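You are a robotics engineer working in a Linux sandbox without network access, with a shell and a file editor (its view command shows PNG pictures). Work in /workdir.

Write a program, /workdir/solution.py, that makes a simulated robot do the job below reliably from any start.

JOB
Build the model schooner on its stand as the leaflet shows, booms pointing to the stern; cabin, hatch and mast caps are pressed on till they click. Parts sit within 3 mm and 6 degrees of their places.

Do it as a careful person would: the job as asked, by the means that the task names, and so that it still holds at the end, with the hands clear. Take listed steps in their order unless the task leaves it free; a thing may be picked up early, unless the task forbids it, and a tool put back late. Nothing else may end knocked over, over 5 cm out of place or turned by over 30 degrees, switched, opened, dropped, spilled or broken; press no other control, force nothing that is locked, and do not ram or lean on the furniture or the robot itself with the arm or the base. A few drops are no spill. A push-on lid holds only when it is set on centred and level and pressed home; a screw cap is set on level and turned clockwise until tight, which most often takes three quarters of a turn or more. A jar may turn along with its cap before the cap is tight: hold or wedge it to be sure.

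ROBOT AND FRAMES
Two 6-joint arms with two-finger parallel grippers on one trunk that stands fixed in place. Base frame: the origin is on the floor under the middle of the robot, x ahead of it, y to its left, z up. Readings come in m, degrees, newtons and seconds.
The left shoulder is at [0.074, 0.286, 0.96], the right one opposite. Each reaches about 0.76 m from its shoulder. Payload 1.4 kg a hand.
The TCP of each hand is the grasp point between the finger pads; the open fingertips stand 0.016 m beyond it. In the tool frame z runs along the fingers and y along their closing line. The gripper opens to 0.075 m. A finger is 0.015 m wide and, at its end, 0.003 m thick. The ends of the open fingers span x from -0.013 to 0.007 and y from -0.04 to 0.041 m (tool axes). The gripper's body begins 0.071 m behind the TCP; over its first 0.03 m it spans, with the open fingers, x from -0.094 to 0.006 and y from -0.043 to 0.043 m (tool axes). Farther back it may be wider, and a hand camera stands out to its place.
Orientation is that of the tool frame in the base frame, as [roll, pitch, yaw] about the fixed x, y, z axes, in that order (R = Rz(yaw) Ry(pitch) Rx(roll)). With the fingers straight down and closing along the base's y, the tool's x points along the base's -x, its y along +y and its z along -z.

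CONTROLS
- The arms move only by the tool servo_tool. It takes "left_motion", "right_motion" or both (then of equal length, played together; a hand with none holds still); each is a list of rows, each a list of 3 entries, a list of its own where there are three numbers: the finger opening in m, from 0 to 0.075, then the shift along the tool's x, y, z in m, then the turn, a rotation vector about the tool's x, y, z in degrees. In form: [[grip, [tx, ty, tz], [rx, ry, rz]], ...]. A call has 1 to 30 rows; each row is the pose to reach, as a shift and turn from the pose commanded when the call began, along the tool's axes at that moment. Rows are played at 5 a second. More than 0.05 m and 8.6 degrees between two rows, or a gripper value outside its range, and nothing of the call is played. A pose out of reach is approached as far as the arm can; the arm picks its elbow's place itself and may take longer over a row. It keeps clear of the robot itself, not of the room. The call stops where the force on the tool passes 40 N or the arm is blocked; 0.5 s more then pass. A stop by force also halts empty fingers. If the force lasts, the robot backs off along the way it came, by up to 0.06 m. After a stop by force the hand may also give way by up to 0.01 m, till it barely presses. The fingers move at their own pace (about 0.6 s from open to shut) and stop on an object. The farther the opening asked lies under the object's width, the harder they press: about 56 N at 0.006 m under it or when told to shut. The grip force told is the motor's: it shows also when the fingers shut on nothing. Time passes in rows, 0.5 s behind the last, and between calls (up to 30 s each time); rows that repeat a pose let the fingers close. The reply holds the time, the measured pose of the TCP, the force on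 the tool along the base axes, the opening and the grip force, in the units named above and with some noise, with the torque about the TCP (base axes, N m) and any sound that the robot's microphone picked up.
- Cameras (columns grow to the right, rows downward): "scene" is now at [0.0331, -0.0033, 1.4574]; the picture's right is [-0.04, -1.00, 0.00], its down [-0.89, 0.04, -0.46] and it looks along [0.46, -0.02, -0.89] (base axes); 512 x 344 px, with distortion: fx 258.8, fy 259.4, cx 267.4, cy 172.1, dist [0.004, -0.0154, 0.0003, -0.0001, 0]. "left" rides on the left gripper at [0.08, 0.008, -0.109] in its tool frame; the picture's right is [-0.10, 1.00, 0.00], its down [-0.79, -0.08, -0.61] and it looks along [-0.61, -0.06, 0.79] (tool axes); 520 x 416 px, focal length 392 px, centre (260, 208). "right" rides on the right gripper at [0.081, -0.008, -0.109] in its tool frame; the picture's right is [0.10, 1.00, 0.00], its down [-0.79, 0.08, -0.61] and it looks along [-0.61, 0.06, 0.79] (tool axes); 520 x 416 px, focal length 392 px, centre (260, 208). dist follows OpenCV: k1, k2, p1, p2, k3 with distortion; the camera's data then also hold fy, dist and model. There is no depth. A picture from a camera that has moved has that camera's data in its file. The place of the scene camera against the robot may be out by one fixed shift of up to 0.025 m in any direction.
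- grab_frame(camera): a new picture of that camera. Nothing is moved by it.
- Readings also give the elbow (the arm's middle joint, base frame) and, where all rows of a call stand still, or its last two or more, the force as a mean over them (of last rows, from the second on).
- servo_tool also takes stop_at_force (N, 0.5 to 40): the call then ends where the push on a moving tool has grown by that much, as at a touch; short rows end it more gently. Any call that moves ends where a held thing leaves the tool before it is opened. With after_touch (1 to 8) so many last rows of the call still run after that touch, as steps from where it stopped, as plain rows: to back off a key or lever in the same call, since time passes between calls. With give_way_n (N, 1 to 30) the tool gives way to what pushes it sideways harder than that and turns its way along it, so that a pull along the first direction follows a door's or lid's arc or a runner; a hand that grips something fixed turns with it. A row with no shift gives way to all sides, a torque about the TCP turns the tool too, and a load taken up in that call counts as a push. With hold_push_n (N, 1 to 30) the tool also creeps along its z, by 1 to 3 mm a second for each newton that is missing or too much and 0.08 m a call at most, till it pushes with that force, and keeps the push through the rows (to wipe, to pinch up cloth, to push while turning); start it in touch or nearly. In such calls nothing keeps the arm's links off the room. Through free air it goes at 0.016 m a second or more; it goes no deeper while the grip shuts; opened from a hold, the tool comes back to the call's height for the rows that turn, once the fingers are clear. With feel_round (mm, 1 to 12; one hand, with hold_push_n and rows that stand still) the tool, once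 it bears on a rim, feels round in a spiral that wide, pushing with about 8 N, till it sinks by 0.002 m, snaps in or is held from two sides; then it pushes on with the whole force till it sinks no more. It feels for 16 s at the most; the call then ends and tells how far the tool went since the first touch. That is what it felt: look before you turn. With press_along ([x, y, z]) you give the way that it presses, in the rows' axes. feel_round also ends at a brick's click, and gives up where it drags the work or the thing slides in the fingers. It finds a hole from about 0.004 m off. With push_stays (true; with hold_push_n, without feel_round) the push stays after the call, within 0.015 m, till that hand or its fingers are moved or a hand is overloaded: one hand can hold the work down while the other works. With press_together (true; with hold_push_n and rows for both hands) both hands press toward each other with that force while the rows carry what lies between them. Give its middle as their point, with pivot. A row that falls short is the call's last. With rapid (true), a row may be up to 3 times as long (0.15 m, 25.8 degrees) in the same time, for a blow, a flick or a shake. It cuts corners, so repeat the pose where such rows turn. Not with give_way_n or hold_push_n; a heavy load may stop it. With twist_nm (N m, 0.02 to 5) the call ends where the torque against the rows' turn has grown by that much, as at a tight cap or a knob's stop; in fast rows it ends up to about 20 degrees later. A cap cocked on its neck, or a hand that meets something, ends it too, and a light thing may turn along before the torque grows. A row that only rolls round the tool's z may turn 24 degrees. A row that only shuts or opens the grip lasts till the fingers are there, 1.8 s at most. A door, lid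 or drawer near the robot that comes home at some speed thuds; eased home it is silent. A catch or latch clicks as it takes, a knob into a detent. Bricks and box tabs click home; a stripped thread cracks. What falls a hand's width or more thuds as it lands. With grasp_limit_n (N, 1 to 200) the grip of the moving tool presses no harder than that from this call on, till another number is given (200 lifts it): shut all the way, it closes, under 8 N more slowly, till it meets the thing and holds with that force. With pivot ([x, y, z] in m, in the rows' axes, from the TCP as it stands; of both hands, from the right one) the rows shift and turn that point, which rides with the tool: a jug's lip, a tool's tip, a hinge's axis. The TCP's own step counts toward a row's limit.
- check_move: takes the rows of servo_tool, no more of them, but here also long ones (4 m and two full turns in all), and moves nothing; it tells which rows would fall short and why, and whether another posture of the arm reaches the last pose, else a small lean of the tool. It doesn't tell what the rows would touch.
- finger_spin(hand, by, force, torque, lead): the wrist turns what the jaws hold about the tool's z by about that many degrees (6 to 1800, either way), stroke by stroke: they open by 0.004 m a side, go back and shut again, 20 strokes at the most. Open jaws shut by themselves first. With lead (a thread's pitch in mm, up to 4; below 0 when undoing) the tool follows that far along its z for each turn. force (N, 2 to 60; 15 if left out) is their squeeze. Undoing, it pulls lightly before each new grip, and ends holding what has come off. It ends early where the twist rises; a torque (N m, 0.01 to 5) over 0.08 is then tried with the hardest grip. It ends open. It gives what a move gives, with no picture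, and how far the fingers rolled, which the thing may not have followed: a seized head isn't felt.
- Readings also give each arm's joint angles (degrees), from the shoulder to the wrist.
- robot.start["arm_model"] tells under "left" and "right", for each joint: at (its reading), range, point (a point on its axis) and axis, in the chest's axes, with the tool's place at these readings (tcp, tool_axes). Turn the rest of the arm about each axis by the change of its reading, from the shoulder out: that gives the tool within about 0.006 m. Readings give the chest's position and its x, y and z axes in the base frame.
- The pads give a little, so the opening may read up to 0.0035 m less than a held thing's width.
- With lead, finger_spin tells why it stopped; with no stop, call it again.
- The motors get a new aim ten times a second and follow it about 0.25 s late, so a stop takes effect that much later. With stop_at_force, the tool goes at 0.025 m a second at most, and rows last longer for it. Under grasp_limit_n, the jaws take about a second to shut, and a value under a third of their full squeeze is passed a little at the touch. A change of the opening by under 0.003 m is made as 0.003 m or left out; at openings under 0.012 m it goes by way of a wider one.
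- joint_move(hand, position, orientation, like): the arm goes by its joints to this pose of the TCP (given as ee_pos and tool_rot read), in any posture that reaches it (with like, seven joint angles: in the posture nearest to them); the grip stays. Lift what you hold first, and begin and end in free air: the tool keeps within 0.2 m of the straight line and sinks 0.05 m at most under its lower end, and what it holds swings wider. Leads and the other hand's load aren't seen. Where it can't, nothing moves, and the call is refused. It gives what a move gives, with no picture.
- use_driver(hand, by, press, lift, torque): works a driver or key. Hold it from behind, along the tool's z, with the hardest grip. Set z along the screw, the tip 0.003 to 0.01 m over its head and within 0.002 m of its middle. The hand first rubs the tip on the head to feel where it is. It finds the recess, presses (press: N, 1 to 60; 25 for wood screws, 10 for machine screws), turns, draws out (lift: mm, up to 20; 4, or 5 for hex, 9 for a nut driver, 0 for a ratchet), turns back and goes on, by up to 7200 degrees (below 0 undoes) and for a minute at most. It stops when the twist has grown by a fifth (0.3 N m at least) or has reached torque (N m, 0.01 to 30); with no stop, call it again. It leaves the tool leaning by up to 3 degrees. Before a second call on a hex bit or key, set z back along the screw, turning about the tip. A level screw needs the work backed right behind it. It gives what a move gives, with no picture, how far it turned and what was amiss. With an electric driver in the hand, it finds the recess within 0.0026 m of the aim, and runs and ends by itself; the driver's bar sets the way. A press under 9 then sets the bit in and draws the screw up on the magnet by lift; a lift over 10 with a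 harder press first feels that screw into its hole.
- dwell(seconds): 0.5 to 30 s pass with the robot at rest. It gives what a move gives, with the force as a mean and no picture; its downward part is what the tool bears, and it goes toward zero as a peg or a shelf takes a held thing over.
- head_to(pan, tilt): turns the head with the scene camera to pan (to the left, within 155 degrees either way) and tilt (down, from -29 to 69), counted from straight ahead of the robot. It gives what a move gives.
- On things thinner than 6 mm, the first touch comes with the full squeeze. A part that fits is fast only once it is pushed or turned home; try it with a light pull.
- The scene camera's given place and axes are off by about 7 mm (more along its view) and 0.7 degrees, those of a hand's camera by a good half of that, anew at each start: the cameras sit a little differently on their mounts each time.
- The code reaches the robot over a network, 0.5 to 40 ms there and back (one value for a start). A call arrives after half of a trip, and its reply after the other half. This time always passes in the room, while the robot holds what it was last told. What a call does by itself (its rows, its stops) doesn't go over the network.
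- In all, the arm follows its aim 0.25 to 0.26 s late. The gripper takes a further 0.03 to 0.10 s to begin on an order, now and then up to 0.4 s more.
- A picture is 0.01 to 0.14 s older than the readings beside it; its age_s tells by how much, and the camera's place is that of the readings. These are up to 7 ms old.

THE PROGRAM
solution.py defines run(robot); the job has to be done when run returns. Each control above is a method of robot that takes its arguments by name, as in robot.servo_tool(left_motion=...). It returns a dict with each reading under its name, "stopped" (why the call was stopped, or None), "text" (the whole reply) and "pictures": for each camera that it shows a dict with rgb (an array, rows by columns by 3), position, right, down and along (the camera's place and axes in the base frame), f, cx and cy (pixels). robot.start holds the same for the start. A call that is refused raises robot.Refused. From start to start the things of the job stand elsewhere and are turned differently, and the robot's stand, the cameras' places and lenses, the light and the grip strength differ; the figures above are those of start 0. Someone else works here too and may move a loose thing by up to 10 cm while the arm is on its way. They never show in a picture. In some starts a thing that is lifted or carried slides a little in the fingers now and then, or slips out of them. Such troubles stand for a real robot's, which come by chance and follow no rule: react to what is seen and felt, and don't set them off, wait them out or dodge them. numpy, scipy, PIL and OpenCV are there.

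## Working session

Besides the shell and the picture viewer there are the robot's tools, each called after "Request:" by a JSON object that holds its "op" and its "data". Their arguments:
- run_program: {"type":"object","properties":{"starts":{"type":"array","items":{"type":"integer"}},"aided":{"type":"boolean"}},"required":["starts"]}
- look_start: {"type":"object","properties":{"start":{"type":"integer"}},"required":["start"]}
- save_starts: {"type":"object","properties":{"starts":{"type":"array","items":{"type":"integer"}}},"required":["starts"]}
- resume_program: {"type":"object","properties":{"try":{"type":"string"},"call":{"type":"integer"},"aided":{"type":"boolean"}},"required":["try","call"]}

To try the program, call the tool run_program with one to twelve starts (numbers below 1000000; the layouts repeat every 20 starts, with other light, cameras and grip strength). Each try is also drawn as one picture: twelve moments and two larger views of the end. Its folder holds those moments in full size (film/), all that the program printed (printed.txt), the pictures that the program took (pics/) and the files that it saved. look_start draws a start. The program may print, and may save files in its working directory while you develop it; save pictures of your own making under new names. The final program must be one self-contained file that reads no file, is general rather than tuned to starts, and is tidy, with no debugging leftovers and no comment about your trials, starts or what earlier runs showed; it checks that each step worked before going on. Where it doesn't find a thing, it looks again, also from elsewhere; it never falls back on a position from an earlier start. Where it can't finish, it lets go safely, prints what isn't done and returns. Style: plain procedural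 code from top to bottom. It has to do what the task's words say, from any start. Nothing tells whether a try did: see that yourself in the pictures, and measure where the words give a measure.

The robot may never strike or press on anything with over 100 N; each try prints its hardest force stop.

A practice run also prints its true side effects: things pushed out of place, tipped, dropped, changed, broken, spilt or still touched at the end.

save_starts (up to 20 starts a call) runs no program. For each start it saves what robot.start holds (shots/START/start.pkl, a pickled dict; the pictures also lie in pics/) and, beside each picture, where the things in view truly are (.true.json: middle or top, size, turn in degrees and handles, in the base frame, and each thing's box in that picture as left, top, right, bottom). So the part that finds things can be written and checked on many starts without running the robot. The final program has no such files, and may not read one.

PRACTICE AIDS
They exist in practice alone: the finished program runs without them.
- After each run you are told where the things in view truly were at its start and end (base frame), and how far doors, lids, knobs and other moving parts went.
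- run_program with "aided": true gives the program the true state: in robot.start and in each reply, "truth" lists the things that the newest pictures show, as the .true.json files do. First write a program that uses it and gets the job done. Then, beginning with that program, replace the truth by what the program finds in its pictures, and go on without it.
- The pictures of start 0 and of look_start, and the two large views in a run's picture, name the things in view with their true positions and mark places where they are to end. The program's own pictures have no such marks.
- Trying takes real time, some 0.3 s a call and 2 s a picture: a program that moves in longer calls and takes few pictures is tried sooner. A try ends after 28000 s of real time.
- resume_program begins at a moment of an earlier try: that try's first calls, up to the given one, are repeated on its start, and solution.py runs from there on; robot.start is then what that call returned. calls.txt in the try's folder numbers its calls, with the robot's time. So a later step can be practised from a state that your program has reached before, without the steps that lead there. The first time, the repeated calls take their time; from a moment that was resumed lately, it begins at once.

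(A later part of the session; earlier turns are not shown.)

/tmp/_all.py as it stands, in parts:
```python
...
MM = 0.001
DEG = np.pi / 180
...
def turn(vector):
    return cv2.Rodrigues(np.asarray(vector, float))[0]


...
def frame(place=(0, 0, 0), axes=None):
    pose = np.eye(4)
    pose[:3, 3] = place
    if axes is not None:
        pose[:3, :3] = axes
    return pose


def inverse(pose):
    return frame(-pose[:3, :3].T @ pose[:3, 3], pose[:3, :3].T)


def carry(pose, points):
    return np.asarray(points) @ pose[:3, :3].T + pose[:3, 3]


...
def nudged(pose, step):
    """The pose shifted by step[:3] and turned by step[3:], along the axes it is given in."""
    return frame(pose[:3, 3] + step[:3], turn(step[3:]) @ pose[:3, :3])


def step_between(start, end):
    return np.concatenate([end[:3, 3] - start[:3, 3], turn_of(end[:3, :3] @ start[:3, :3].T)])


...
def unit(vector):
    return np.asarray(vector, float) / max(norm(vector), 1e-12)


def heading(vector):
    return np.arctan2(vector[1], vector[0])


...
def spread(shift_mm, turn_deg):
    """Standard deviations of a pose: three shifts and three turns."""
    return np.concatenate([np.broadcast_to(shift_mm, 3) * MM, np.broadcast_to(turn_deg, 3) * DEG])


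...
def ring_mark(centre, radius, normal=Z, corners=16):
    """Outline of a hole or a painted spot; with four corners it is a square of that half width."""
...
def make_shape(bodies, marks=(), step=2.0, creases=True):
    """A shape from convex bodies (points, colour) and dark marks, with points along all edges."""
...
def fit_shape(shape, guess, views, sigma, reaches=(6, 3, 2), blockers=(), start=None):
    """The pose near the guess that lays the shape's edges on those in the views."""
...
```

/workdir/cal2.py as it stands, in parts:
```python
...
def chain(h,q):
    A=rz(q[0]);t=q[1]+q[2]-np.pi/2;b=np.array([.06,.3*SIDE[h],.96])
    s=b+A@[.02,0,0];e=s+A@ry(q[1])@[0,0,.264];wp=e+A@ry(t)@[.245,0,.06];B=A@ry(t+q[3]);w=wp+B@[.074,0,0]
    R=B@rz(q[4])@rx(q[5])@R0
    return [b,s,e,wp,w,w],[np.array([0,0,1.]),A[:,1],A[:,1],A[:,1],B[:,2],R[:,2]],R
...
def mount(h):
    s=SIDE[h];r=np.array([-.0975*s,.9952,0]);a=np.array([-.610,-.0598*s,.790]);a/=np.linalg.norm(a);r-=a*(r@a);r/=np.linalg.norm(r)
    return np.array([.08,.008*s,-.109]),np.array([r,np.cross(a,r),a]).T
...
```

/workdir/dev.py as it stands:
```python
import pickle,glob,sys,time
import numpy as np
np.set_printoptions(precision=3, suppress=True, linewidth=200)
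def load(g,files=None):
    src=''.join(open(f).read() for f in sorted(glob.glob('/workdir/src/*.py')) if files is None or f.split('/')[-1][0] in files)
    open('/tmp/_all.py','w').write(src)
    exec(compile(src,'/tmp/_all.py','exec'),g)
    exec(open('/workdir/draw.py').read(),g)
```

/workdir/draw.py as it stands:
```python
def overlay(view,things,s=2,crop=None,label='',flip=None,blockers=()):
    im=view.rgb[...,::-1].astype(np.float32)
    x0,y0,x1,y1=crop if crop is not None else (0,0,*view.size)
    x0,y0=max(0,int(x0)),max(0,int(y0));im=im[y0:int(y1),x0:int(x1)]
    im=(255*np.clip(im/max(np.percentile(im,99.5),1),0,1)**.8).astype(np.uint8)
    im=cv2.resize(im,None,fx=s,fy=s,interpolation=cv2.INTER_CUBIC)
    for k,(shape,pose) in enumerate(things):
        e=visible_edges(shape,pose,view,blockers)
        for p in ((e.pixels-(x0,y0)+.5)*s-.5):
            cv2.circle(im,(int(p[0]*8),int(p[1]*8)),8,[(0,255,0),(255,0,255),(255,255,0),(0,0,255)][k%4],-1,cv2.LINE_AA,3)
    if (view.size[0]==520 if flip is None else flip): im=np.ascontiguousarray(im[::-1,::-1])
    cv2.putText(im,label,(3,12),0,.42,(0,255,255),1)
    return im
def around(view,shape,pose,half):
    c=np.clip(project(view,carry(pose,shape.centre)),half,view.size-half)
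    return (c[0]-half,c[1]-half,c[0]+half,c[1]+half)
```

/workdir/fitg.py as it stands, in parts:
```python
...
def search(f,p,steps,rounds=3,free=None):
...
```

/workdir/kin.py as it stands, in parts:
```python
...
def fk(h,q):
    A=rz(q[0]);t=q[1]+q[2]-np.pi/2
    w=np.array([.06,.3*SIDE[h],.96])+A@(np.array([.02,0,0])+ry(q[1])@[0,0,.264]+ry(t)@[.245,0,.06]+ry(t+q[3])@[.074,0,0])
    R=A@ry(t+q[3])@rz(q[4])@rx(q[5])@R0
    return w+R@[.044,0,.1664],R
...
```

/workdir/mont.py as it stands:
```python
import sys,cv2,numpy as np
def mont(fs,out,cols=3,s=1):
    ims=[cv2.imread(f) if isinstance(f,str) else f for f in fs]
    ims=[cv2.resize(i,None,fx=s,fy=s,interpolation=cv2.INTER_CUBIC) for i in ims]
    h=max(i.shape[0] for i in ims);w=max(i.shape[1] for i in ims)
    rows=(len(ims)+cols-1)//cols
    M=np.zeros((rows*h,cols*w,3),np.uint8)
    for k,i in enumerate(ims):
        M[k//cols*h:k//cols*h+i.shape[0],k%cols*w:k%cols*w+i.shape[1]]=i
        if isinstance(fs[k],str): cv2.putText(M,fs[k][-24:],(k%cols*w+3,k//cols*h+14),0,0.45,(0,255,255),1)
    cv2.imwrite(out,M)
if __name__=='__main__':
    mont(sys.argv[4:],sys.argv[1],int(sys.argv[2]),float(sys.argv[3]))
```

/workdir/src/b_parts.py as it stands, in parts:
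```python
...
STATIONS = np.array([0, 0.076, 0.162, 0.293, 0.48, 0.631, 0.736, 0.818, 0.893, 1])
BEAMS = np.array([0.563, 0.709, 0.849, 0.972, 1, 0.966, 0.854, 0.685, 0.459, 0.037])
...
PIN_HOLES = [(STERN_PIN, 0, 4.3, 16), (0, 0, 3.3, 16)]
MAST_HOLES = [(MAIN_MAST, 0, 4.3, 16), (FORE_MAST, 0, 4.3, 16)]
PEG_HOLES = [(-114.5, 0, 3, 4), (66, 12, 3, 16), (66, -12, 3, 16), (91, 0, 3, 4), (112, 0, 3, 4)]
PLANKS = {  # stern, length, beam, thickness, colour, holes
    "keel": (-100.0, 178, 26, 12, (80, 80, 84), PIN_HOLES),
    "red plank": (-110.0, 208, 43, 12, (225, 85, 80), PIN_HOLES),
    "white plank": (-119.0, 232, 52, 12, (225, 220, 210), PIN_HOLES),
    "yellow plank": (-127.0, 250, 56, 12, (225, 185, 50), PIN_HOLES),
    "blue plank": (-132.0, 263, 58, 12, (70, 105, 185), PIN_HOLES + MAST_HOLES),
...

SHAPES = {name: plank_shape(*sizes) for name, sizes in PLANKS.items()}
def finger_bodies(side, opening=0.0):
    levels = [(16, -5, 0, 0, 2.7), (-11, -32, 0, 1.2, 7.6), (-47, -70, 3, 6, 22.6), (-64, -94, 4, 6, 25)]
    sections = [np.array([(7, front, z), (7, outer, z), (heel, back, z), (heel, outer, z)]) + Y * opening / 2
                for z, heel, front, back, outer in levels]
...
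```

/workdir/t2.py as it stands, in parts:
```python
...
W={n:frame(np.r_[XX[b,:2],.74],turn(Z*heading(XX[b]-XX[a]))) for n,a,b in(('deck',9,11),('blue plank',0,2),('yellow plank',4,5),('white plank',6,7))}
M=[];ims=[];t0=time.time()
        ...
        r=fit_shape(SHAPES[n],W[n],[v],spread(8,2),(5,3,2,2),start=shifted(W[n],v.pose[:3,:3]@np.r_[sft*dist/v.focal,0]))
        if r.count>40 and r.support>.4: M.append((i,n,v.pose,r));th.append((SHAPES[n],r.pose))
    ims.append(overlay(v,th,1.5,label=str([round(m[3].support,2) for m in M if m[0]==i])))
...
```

View /workdir/v/a.png

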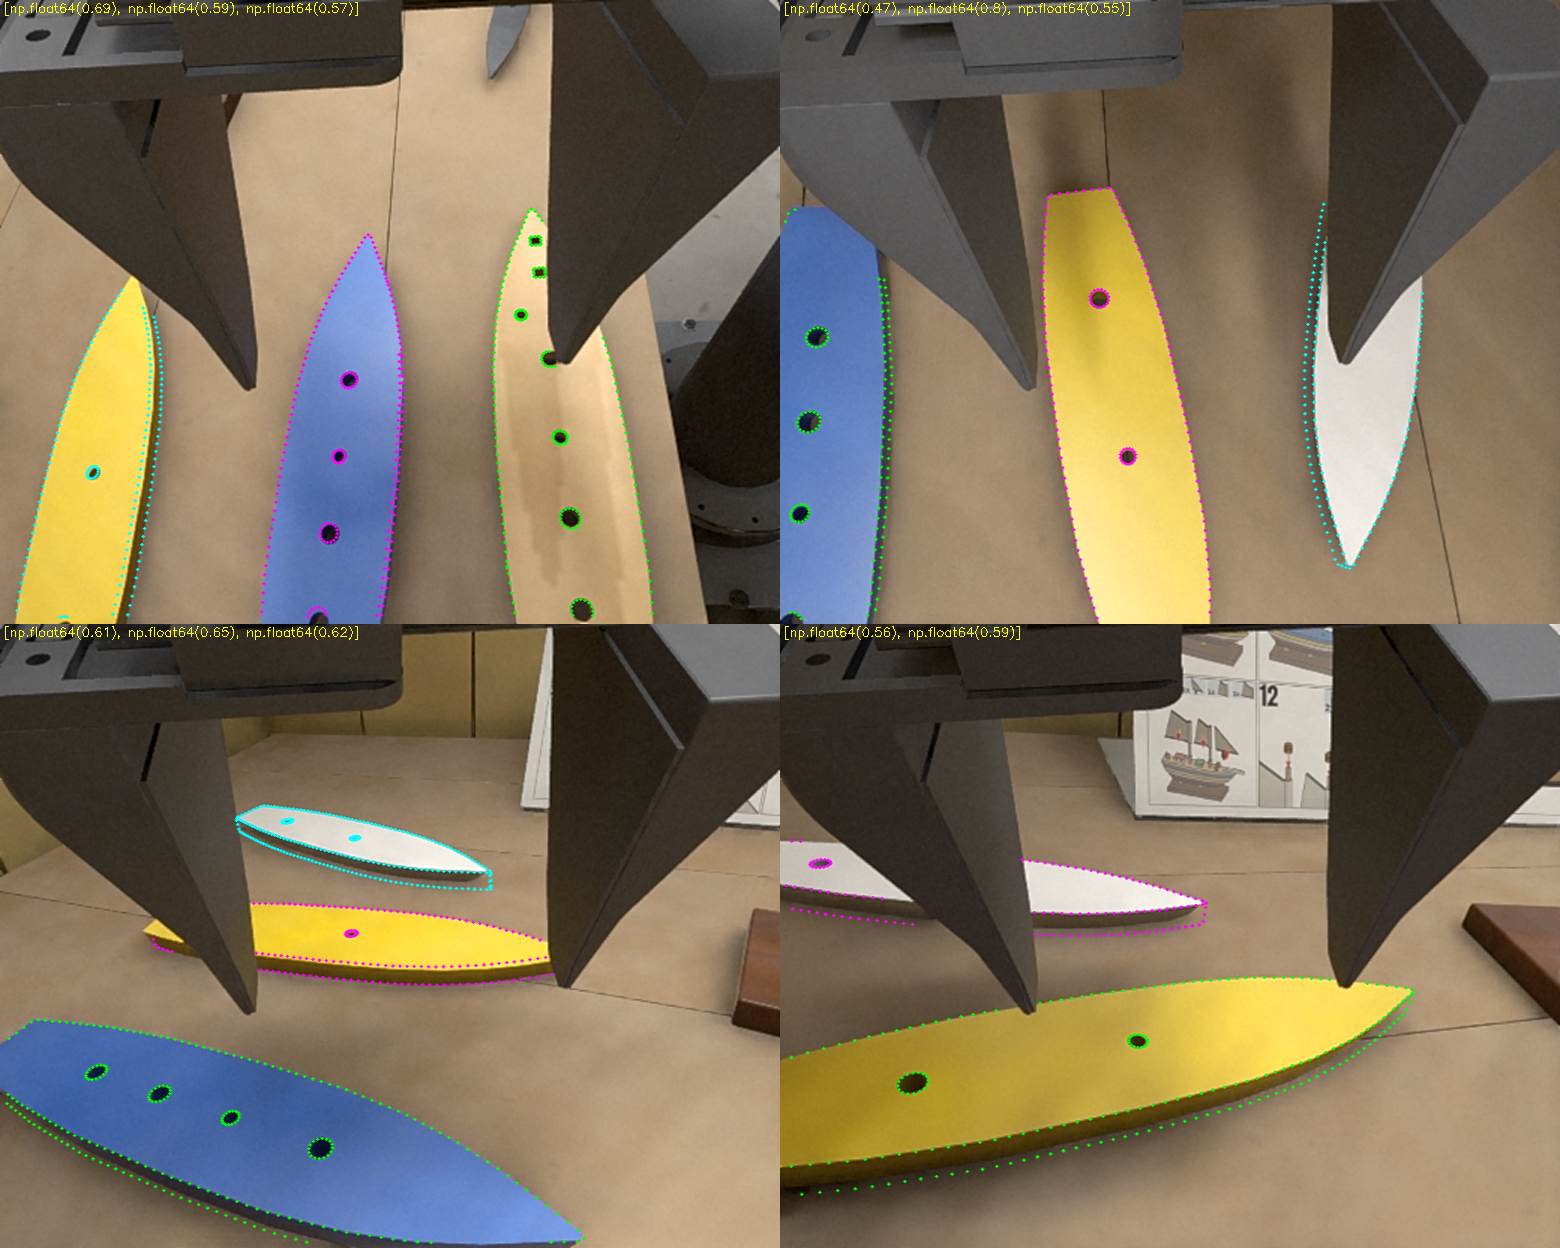

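```bash
cd /workdir; python3 - <<'E'
s=open('src/b_parts.py').read()
a=s.index('PLANKS = {');b=s.index('SHAPES =')
s=s[:a]+'''PLANKS = {  # underside and top as (stern, length, beam), thickness, colour, holes
    "keel": ((-92, 150, 14), (-100, 178, 26), 12, (80, 80, 84), PIN_HOLES),
    "red plank": ((-100, 178, 26), (-110, 208, 43), 12, (225, 85, 80), PIN_HOLES),
    "white plank": ((-110, 208, 43), (-119, 232, 52), 12, (225, 220, 210), PIN_HOLES),
    "yellow plank": ((-119, 232, 52), (-127, 250, 56), 12, (225, 185, 50), PIN_HOLES),
    "blue plank": ((-127, 250, 56), (-132, 263, 58), 12, (70, 105, 185), PIN_HOLES + MAST_HOLES),
    "deck": ((-132, 263, 58), (-133.6, 268, 59), 10, (225, 180, 120), PIN_HOLES + MAST_HOLES + PEG_HOLES),
}


def plank_shape(underside, top, thickness, colour, holes):
    outline = [(stern + t * length, side * b * beam / 2, z) for t, b in zip(STATIONS, BEAMS) for side in (-1, 1)
               for (stern, length, beam), z in ((underside, 0), (top, thickness))]
    marks = [ring_mark((x, y, thickness), radius, Z, corners) for x, y, radius, corners in holes]
    return make_shape([(np.array(outline), colour)], marks, step=4)


'''+s[b:]
s=s.replace("PLANKS.items()}\ndef","PLANKS.items()}\n\n\ndef")
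open('src/b_parts.py','w').write(s)
s=open('t2.py').read()
s=s.replace("M.append((i,n,v.pose,r))","M.append((i,n,v.pose,r));VV.setdefault(n,[]).append((r.count*r.support,v,r.pose))").replace("M=[];","M=[];VV={};")
s+='''
if len(sys.argv)>1:
  from fitg import search
  for n in VV:
    vs=sorted(VV[n],key=lambda a:-a[0])[:10];pl=PLANKS[n]
    def f(p):
        H=[(hh[0]+(p[6] if hh[0]==-72 else 0),hh[1],hh[2]+p[7],hh[3]) for hh in pl[4]]
        sh=plank_shape(p[:3],p[3:6],pl[2],0,H)
        return np.mean([fit_shape(sh,T,[v],spread(8,2),(3,2)).support for _,v,T in vs])
    print(n);search(f,[*pl[0],*pl[1],0,0],[1,1,1,.5,.6,.5,.3,.2],2)
'''
open('t2.py','w').write(s)
E
time python3 t2.py 1
cat > t3.py <<'E'
import dev;dev.load(globals());from dev import *
import kin,cal2
from scipy.optimize import least_squares
D=pickle.load(open('v/D.pkl','rb'));M,W=pickle.load(open('v/M.pkl','rb'));h='left';mc,mR=cal2.mount(h)
names=list(W);truth={'deck':(.301,.192,.4),'blue plank':(.406,.2,-.5),'yellow plank':(.536,.208,-2),'white plank':(.66,.26,-3)}
def sq(H):
    w,U=np.linalg.eigh(H);w=np.maximum(w,1e-6);return (U*np.sqrt(w)).T
ms=[(i,n,c,nudged(r.pose,np.linalg.solve(r.information+np.diag(spread(50,20)**-2),r.pull)),sq(r.information)) for i,n,c,r in M]
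# free cameras
nv=len(D);cams={}
for i,n,c,T,S in ms: cams[i]=c
def objs(v): return {n:nudged(W[n],np.r_[v[3*k:3*k+2],0,0,0,v[3*k+2]]) for k,n in enumerate(names)}
def meas(cam,O,m):
    i,n,c,T,S=m;return S@step_between(T,c@inverse(cam)@O[n])
def model(d,x):
    q=d['q']+x[:6]+x[6:12]*d['tau']+x[12:18]*d['dir']+x[24:30]*np.tanh(d['tau']/.03)
    p,R=kin.fk(h,q);return frame(p+R@(mc+x[18:21]),R@mR@turn(x[21:24]))
x0=pickle.load(open('v/fit.pkl','rb'))[0]
sig=np.r_[[.04]*6,.001,.003,.004,.02,.04,.1,[.01]*6,[.0005]*3,[.004]*3,[.01]*6];mu=np.zeros(30);mu[18:21]=np.array([1.58,2.7,1.16])*MM;mu[21:24]=np.array([.47,.4,.3])*DEG
def res(v):
    O=objs(v[30:]);C=[model(d,v) for d in D]
    return np.concatenate([meas(C[m[0]],O,m) for m in ms]+[(v[:30]-mu)/sig])
s=least_squares(res,np.r_[x0,np.zeros(12)],loss='soft_l1',f_scale=2,x_scale=np.r_[sig,[.003]*12],max_nfev=20)
x=s.x;print(s.cost,np.median(abs(s.fun)))
for n,a in(('off',0),('compl',6),('dir',12),('gsign',24)):print(n,np.degrees(x[a:a+6]))
print('mount',x[18:21]*1000,np.degrees(x[21:24]));O=objs(x[30:])
for n in O: print(n,carry(O[n],SHAPES[n].centre),heading(O[n][:3,0])/DEG,truth[n])
for i,d in enumerate(D):
    mm=[m for m in ms if m[0]==i]
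    if len(mm)<2: continue
    def r2(e):
        return np.concatenate([meas(model(d,x+np.r_[e,np.zeros(36)]),O,m) for m in mm]+[e/(1*DEG)])
    t=least_squares(r2,np.zeros(6),loss='soft_l1',x_scale=.01);sd=np.sqrt(np.diag(np.linalg.inv(t.jac.T@t.jac)))/DEG
    c0=model(d,x);c1=model(d,x+np.r_[t.x,np.zeros(36)]);tip=lambda c:carry(c,(0,0,.16))
    print(i,len(mm),(t.x/DEG).round(2),((tip(c1)-tip(c0))/MM).round(1),'tau',d['tau'][3:].round(2),d['dir'].astype(int),round(t.cost))
E
time python3 t3.py
```

```text
4.463511228561401 114
deck
0 0.761 [-132.0, 263.0, 58.0, -133.6, 268.0, 60.0, 0.0, -0.4]
1 0.796 [-132.5, 263.0, 58.0, -133.6, 268.0, 59.25, 0.0, -0.5]
blue plank
0 0.803 [-127.0, 249.0, 55.0, -132.0, 263.0, 58.0, 0.3, -0.4]
1 0.806 [-126.5, 249.0, 55.0, -131.75, 263.0, 58.0, 0.3, -0.4]
yellow plank
0 0.804 [-120.0, 231.0, 51.0, -127.0, 250.0, 56.5, 0.3, -0.6]
1 0.804 [-120.0, 231.0, 51.0, -127.0, 250.0, 56.5, 0.3, -0.6]
white plank
0 0.784 [-110.0, 207.0, 41.0, -119.0, 232.0, 52.5, 0.3, -0.8]
1 0.786 [-110.0, 206.5, 41.0, -119.0, 231.4, 52.5, 0.3, -0.8]
3552.8837588382894 1.6435768139443188
off [ 1.3466 -1.8308  0.689  -5.2529 -1.6307  2.1648]
compl [-0.      0.092   0.0536  0.6306  1.4544 -0.0147]
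dir [-0.1119 -0.0023  0.0047 -0.0065 -0.0747 -0.0725]
gsign [ 0.     -0.1099  0.0768 -0.0679 -0.0089 -0.0476]
mount [ 0.3301  3.0686 -0.2822] [0.2786 0.3924 0.2161]
deck [0.3212 0.196  0.745 ] -88.85460397169581 (0.301, 0.192, 0.4)
blue plank [0.4253 0.2049 0.746 ] -92.66131551505666 (0.406, 0.2, -0.5)
yellow plank [0.5549 0.2137 0.746 ] -84.67050098256404 (0.536, 0.208, -2)
white plank [0.6769 0.2657 0.746 ] -106.36901130385745 (0.66, 0.26, -3)
0 3 [-0.13  0.13 -0.15  0.14  0.13 -0.2 ] [-0.1 -0.4  0. ] tau [-0.08 -0.22 -0.01] [-1 -1 -1  1  1  1] 20
1 3 [ 0.15  2.26 -3.77  1.61  0.26 -0.48] [ 6.3  2.5 -2.4] tau [-0.07  0.32 -0.  ] [ 1  1 -1  1 -1 -1] 22
2 3 [-0.38  0.23 -0.49  0.72  0.34 -0.4 ] [-1.2 -1.3  0.6] tau [ 0.07 -0.13 -0.01] [-1 -1  1 -1  1  1] 4
3 2 [-0.37 -0.29  0.13  0.28  0.53 -0.55] [-1.6 -1.5  1.3] tau [0.3  0.09 0.01] [ 1  1 -1 -1 -1  1] 6
4 2 [-0.25 -0.55  0.94 -0.61  0.56 -0.89] [-1.  -0.3  0.4] tau [0.27 0.   0.01] [-1  1 -1  1  1 -1] 26
5 2 [-0.09  0.1  -0.2   0.19  0.11 -0.12] [ 0.1 -0.2  0.2] tau [-0.68  0.11 -0.02] [-1 -1  1  1 -1  1] 4
6 3 [ 0.65  0.28 -0.65  0.65 -0.64  0.67] [1.1 0.6 1.5] tau [ 0.45 -0.06 -0.02] [-1 -1  1 -1  1  1] 14
7 3 [ 0.01  0.05  0.03 -0.08 -0.03 -0.01] [-0.  -0.1 -0.4] tau [0.15 0.02 0.  ] [ 1  1 -1  1 -1 -1] 13
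8 2 [ 0.18  0.45 -1.01  0.84  0.02  0.09] [0.8 1.4 0.8] tau [ 0.04 -0.17 -0.02] [ 1  1 -1  1  1  1] 18
9 4 [-0.57  0.47 -0.81  0.88  0.34 -0.52] [-0.3 -1.9  1.1] tau [ 0.35 -0.06  0.02] [-1 -1  1 -1  1 -1] 13
10 3 [-0.22  0.04 -0.14  0.15  0.15 -0.15] [-0.3 -1.   0.2] tau [-0.1   0.18  0.  ] [ 1  1 -1  1 -1  1] 6
11 3 [ 0.21  0.66 -0.88  0.21  0.1   0.11] [ 2.6  1.4 -1.3] tau [-0.35 -0.1   0.02] [-1  1 -1  1  1  1] 37
12 4 [-0.13  0.69 -1.14  0.9   0.05 -0.06] [ 1.6 -1.   1.2] tau [0.39 0.21 0.01] [ 1 -1  1 -1 -1 -1] 10
13 2 [-0.28 -0.15  0.09  0.13  0.45 -0.42] [-0.9 -0.4  0.4] tau [-0.2  0.1  0. ] [-1  1 -1  1  1  1] 2
14 3 [-0.19 -0.14 -0.75  1.29  0.15 -0.13] [ 0.5 -0.5  1.9] tau [0.5  0.31 0.02] [ 1 -1  1 -1 -1 -1] 9
15 2 [-0.1   0.03 -0.23  0.34  0.08 -0.  ] [-0.3 -0.4  0.7] tau [ 0.28 -0.08 -0.01] [-1  1 -1  1  1  1] 3
16 3 [-0.17  0.45 -0.78  0.74  0.24 -0.14] [ 0.7 -0.5  0.3] tau [ 0.08 -0.12 -0.  ] [-1 -1  1  1 -1  1] 9
17 3 [-0.01  0.26 -0.38  0.23 -0.   -0.01] [ 0.4 -0.2 -0.2] tau [-0.19  0.08  0.  ] [-1  1 -1  1 -1 -1] 10
18 3 [-0.01  0.24 -0.45  0.45  0.13 -0.  ] [0.7 0.2 0.5] tau [0.26 0.07 0.01] [-1 -1  1 -1  1 -1] 12
19 3 [-0.15  0.26 -0.4   0.48  0.29 -0.31] [-0.1 -0.   0.4] tau [ 0.02 -0.26  0.  ] [-1  1 -1  1  1  1] 13
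20 2 [-0.12  0.04 -0.08  0.04  0.19 -0.15] [ 0.2 -0.1  0.2] tau [-0.18 -0.08  0.01] [ 1  1  1 -1 -1 -1] 5
21 2 [-0.24  0.25 -0.3   0.33  0.17 -0.27] [-0.4 -0.8  0.1] tau [-0.28 -0.31 -0.02] [-1  1  1 -1  1 -1] 7
22 2 [-0.11  0.08 -0.17  0.19  0.16 -0.11] [ 0.1 -0.1 -0.1] tau [-0.17  0.33 -0.01] [ 1  1 -1 -1 -1 -1] 19
23 2 [-0.23  0.34 -0.47  0.49  0.26 -0.31] [ 0.1 -0.6  0.4] tau [-0.2  -0.22 -0.02] [-1 -1  1  1  1  1] 14
24 3 [-0.13 -0.04 -0.04  0.06 -0.01 -0.02] [-0.1 -0.9  0.4] tau [ 0.46 -0.16 -0.02] [ 1  1 -1 -1 -1 -1] 5
25 3 [-0.09  0.25 -0.5   0.45  0.08  0.04] [ 0.6 -0.3  0.5] tau [-0.05  0.16 -0.01] [ 1 -1 -1  1 -1  1] 7
26 3 [ 0.27  0.68 -0.76  0.06  0.01 -0.1 ] [ 2.8  1.2 -1.7] tau [-0.27 -0.08 -0.  ] [-1  1 -1  1  1 -1] 12
27 2 [-0.    0.27 -0.29  0.18 -0.    0.  ] [ 0.2 -0.1 -0.6] tau [-0.58  0.1  -0.  ] [ 1  1  1 -1 -1 -1] 8
28 3 [-0.16  0.45 -0.65  0.48  0.03 -0.13] [ 0.6 -1.1  0.1] tau [ 0.03 -0.03 -0.  ] [-1 -1  1 -1  1  1] 9
29 2 [ 0.    1.36 -2.47  1.43  0.38 -0.57] [ 3.7  1.  -0.7] tau [0.09 0.23 0.02] [ 1  1 -1 -1 -1 -1] 10
30 4 [ 0.07  0.39 -0.47  0.35 -0.16 -0.01] [ 0.7  0.1 -0.3] tau [ 0.2   0.09 -0.02] [ 1 -1  1 -1 -1  1] 33
31 2 [ 0.17 -0.29  0.41 -0.38 -0.3   0.27] [-0.3  0.1 -0.4] tau [-0.05 -0.07 -0.  ] [-1 -1  1 -1  1 -1] 10
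32 2 [ 0.02 -0.16  0.26 -0.26  0.08  0.05] [-0.1  0.4 -0.2] tau [-0.23  0.09  0.02] [ 1  1 -1  1 -1  1] 7
33 3 [ 0.03  0.06 -0.01  0.02 -0.01 -0.06] [-0.2  0.2 -0.3] tau [-0.12 -0.08  0.  ] [-1  1 -1  1  1 -1] 8
34 2 [-0.03  0.2  -0.42  0.19  0.14 -0.13] [1.  0.2 0.2] tau [-0.5   0.13 -0.  ] [ 1  1 -1  1 -1 -1] 6
35 3 [ 0.09  0.01 -0.19  0.33 -0.24  0.19] [-0.2  0.   0.5] tau [ 0.21 -0.04 -0.01] [-1 -1  1 -1  1  1] 12
36 2 [-0.04  0.24 -0.29  0.3   0.07 -0.08] [-0.2 -0.  -0.3] tau [-0.39  0.1  -0.  ] [-1  1 -1  1 -1 -1] 4
37 2 [-0.21 -0.01 -0.67  0.97  0.25 -0.19] [ 0.2 -0.9  2. ] tau [ 0.62  0.03 -0.01] [ 1 -1  1 -1 -1  1] 5
38 2 [ 0.45 -0.04  0.06 -0.11 -0.15  0.57] [ 1.   1.5 -0.2] tau [-0.58 -0.02  0.02] [-1 -1 -1  1  1  1] 7
39 3 [-0.05  0.21 -0.43  0.45  0.15 -0.06] [0.3 0.  0.2] tau [ 0.29 -0.02 -0.01] [ 1  1 -1 -1 -1  1] 15
40 2 [ 0.06  0.01  0.11 -0.29 -0.09  0.07] [ 0.6 -0.3 -0.7] tau [-0.35 -0.22  0.01] [-1 -1 -1  1  1  1] 14
41 2 [ 0.42  2.6  -4.48  2.12  0.34 -0.39] [ 7.   3.4 -2. ] tau [0.02 0.13 0.01] [ 1  1 -1 -1 -1 -1] 12
42 3 [-0.04  0.19 -0.19  0.11  0.06 -0.06] [ 0.2 -0.2 -0.5] tau [-0.16  0.02  0.01] [-1 -1  1 -1  1  1] 10
43 2 [ 0.09  0.48 -0.94  1.19 -0.12  0.2 ] [0.4 0.1 1. ] tau [-0.16  0.24 -0.  ] [ 1 -1  1 -1 -1 -1] 7
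real	0m11.107s
user	0m10.702s
sys	0m0.537s

real	0m4.364s
user	0m6.288s
sys	0m0.036s
```

```bash
cd /workdir; cat > t4.py <<'E'
import dev;dev.load(globals());from dev import *
import kin,cal2
from scipy.optimize import least_squares
D=pickle.load(open('v/D.pkl','rb'));M,W=pickle.load(open('v/M.pkl','rb'));h='left';mc,mR=cal2.mount(h)
names=list(W);truth={'deck':(.301,.192,.4),'blue plank':(.406,.2,-.5),'yellow plank':(.536,.208,-2),'white plank':(.66,.26,-3)}
def sq(H):
    w,U=np.linalg.eigh(H);w=np.maximum(w,1e-6);return (U*np.sqrt(w)).T
ms=[(i,n,c,nudged(r.pose,np.linalg.solve(r.information+np.diag(spread(50,20)**-2),r.pull)),sq(r.information)) for i,n,c,r in M]
def objs(v): return {n:nudged(W[n],np.r_[v[3*k:3*k+2],0,0,0,v[3*k+2]]) for k,n in enumerate(names)}
def meas(cam,O,m):
    i,n,c,T,S=m;return S@step_between(T,c@inverse(cam)@O[n])
G=dict(off=[.04]*6,compl=[.001,.003,.004,.02,.04,.1],dir=[.01]*6,gsign=[.01]*6,mp=[.0005]*3,mr=[.004]*3,base=[.02]*3,tilt=[.02]*2,link=[.005]*4,gain=[.02]*6,sin=[.02]*6,cos=[.02]*6,cdir=[.5]*6)
def model(d,P):
    g=lambda k:P.get(k,np.zeros(len(G[k])))
    q=d['q']+g('off')+g('compl')*d['tau']+g('dir')*d['dir']+g('gsign')*np.tanh(d['tau']/.03)+g('gain')*(d['q']-[0,.6,1.5,.8,0,0])+g('sin')*np.sin(d['q'])+g('cos')*np.cos(d['q'])+g('cdir')*(d['qc']-d['q'])
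    p,R=kin.fk(h,q);Pt,A,_=cal2.chain(h,q);l=g('link')
    p=p+l[0]*unit(Pt[2]-Pt[1])+l[1]*unit(Pt[3]-Pt[2])+l[2]*unit(Pt[4]-Pt[3])+l[3]*A[1]
    c=frame(p+R@(mc+np.array([1.58,2.7,1.16])*MM+g('mp')),R@mR@turn(np.array([.47,.4,.3])*DEG+g('mr')))
    B=frame(Pt[0]+g('base'),turn(np.r_[g('tilt'),0]))@frame(-Pt[0])
    return B@c
def run(keys,show=False):
    sig=np.concatenate([G[k] for k in keys]);ix=np.cumsum([0]+[len(G[k]) for k in keys]);n=ix[-1]
    un=lambda v:{k:v[a:b] for k,a,b in zip(keys,ix,ix[1:])}
    def res(v):
        O=objs(v[n:]);P=un(v);C=[model(d,P) for d in D]
        return np.concatenate([meas(C[m[0]],O,m) for m in ms]+[v[:n]/sig]+[(carry(O[k],SHAPES[k].centre)[:2]-truth[k][:2])/.001*('base' in keys) for k in O])
    v0=np.zeros(n+12);v0[:6]=np.radians([1.3,-1,1,-5,-1.6,2])
    s=least_squares(res,v0,x_scale=np.r_[sig,[.003]*12],max_nfev=4)
    s=least_squares(res,s.x,loss='soft_l1',f_scale=2,x_scale=np.r_[sig,[.003]*12],max_nfev=12)
    print(keys,round(s.cost),np.median(abs(s.fun)).round(2))
    P=un(s.x);O=objs(s.x[n:])
    print('   ',{k:(P[k]*(1000 if k in('mp','base','link') else 1/DEG if k!='cdir' else 1)).round(2).tolist() for k in P},((carry(O['deck'],SHAPES['deck'].centre)[:2]-truth['deck'][:2])/MM).round(1))
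b=['off','compl','dir','gsign','mp','mr']
for e in (['base'],['base','tilt'],['base','tilt','link'],['gain'],['sin','cos'],['base','tilt','link','sin','cos']): run(b+e)
E
time python3 t4.py
```

```text
['off', 'compl', 'dir', 'gsign', 'mp', 'mr', 'base'] 3381 1.59
    {'off': [0.96, -0.69, 0.4, -5.97, -1.61, 2.23], 'compl': [0.0, 0.05, 0.14, 0.57, 1.31, -0.17], 'dir': [-0.12, 0.01, 0.02, 0.02, -0.07, -0.06], 'gsign': [0.0, -0.04, 0.02, -0.09, -0.01, 0.01], 'mp': [-0.93, 0.27, -2.14], 'mr': [-0.21, 0.03, -0.15], 'base': [-19.05, -2.12, 4.43]} [ 1.  -0.1]
['off', 'compl', 'dir', 'gsign', 'mp', 'mr', 'base', 'tilt'] 3174 1.3
    {'off': [0.9, -1.79, 0.75, -5.98, -1.69, 2.21], 'compl': [0.0, 0.07, 0.12, 0.52, 0.77, -3.85], 'dir': [-0.11, 0.0, 0.01, 0.01, -0.05, -0.04], 'gsign': [0.0, -0.1, 0.05, -0.08, 0.0, 0.15], 'mp': [-0.38, 0.45, -1.9], 'mr': [-0.38, 0.04, -0.23], 'base': [-17.69, -3.33, 5.07], 'tilt': [0.61, 0.71]} [ 0.8 -0.1]
['off', 'compl', 'dir', 'gsign', 'mp', 'mr', 'base', 'tilt', 'link'] 3124 1.31
    {'off': [0.91, -2.27, 0.98, -5.91, -1.63, 2.26], 'compl': [-0.0, 0.1, 0.12, 0.66, 0.76, -3.6], 'dir': [-0.11, -0.0, 0.0, -0.0, -0.05, -0.03], 'gsign': [0.0, -0.13, 0.06, -0.07, 0.0, 0.15], 'mp': [-0.32, 0.46, -2.02], 'mr': [-0.37, 0.04, -0.23], 'base': [-17.77, -2.64, 6.71], 'tilt': [0.54, 0.66], 'link': [1.19, 0.83, 3.07, -0.83]} [ 0.7 -0.1]
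['off', 'compl', 'dir', 'gsign', 'mp', 'mr', 'gain'] 3299 1.61
    {'off': [1.26, -3.29, 0.99, -5.32, -1.64, 2.22], 'compl': [0.0, 0.27, -0.0, 0.32, 0.97, 1.66], 'dir': [-0.13, 0.02, 0.03, 0.01, -0.07, -0.04], 'gsign': [0.0, -0.17, 0.06, -0.09, -0.01, -0.08], 'mp': [-1.02, 0.29, -2.59], 'mr': [-0.26, 0.04, -0.15], 'gain': [0.24, -1.64, -0.09, -0.28, -0.03, -0.05]} [19.6  3.3]
['off', 'compl', 'dir', 'gsign', 'mp', 'mr', 'sin', 'cos'] 2968 1.54
    {'off': [0.55, -0.75, 0.35, -6.95, -2.5, 2.32], 'compl': [0.0, -0.14, 0.21, 0.28, 1.12, 7.62], 'dir': [-0.13, 0.01, 0.02, 0.0, -0.06, -0.04], 'gsign': [0.0, -0.05, 0.02, -0.08, 0.01, -0.26], 'mp': [-1.09, 0.41, -5.06], 'mr': [-0.19, 0.06, -0.22], 'sin': [0.28, 1.8, 0.12, 0.86, 0.38, -0.06], 'cos': [0.22, 0.37, 0.11, 0.8, 0.89, -0.05]} [17.4  1.6]
['off', 'compl', 'dir', 'gsign', 'mp', 'mr', 'base', 'tilt', 'link', 'sin', 'cos'] 2181 1.14
    {'off': [1.14, -0.52, 3.22, -6.4, -1.77, 2.34], 'compl': [-0.0, -0.12, -0.18, -0.04, -0.36, -0.27], 'dir': [-0.13, 0.01, 0.0, -0.01, -0.04, -0.02], 'gsign': [-0.0, -0.03, 0.16, -0.09, 0.05, 0.07], 'mp': [-0.05, 0.51, 0.25], 'mr': [-0.5, 0.06, -0.22], 'base': [-23.16, -4.58, -7.9], 'tilt': [0.36, -0.17], 'link': [14.97, 6.5, 0.41, -0.42], 'sin': [-0.12, -0.84, 1.05, -0.94, -1.07, 0.03], 'cos': [0.1, -0.27, 2.93, 2.37, 0.13, -0.04]} [ 0.6 -1.1]
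real	0m29.024s
user	0m37.047s
sys	0m0.040s
```

```bash
cd /workdir && ls -la && wc -l src/*.py *.py
```

```text
total 116
drwxr-xr-x  8 agent agent 4096 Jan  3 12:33 .
drwxr-xr-x 22 root  root  4096 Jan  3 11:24 ..
-rw-r--r--  1 agent agent 2128 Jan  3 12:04 cal1.py
-rw-r--r--  1 agent agent 1464 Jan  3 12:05 cal2.py
-rw-r--r--  1 agent agent 2448 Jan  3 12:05 cal3.py
-rw-r--r--  1 agent agent  394 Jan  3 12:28 dev.py
-rw-r--r--  1 agent agent  981 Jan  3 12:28 draw.py
-rw-r--r--  1 agent agent 2313 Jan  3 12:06 exp.py
-rw-r--r--  1 agent agent 2232 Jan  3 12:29 fitg.py
-rw-r--r--  1 agent agent 1626 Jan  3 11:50 kin.py
-rw-r--r--  1 agent agent 1132 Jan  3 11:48 kin_test.py
-rw-r--r--  1 agent agent  721 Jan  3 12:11 lg.py
-rw-r--r--  1 agent agent 2228 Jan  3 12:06 lib0.py
-rw-r--r--  1 agent agent  675 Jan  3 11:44 mont.py
drwxr-xr-x  2 agent agent 4096 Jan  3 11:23 pics
-rw-r--r--  1 agent agent 2388 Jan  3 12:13 rect.py
-rw-r--r--  1 agent agent  368 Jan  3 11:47 rot.py
drwxr-xr-x  7 agent agent 4096 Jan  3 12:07 runs
drwxr-xr-x 22 agent agent 4096 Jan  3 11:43 shots
-rw-r--r--  1 agent agent 6167 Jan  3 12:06 solution.py
drwxr-xr-x  2 agent agent 4096 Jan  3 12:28 src
drwxr-xr-x  3 agent agent 4096 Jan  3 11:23 start0
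-rw-r--r--  1 agent agent 1051 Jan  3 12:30 t1.py
-rw-r--r--  1 agent agent 1809 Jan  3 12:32 t2.py
-rw-r--r--  1 agent agent 2240 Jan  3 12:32 t3.py
-rw-r--r--  1 agent agent 2614 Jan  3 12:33 t4.py
drwxr-xr-x  2 agent agent 4096 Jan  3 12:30 v
  172 src/a_geom.py
   45 src/b_parts.py
  149 src/d_vision.py
   41 cal1.py
   24 cal2.py
   43 cal3.py
    8 dev.py
   16 draw.py
   37 exp.py
   47 fitg.py
   30 kin.py
   23 kin_test.py
   12 lg.py
   49 lib0.py
   13 mont.py
   35 rect.py
    9 rot.py
  116 solution.py
   18 t1.py
   33 t2.py
   35 t3.py
   34 t4.py
  989 total
```

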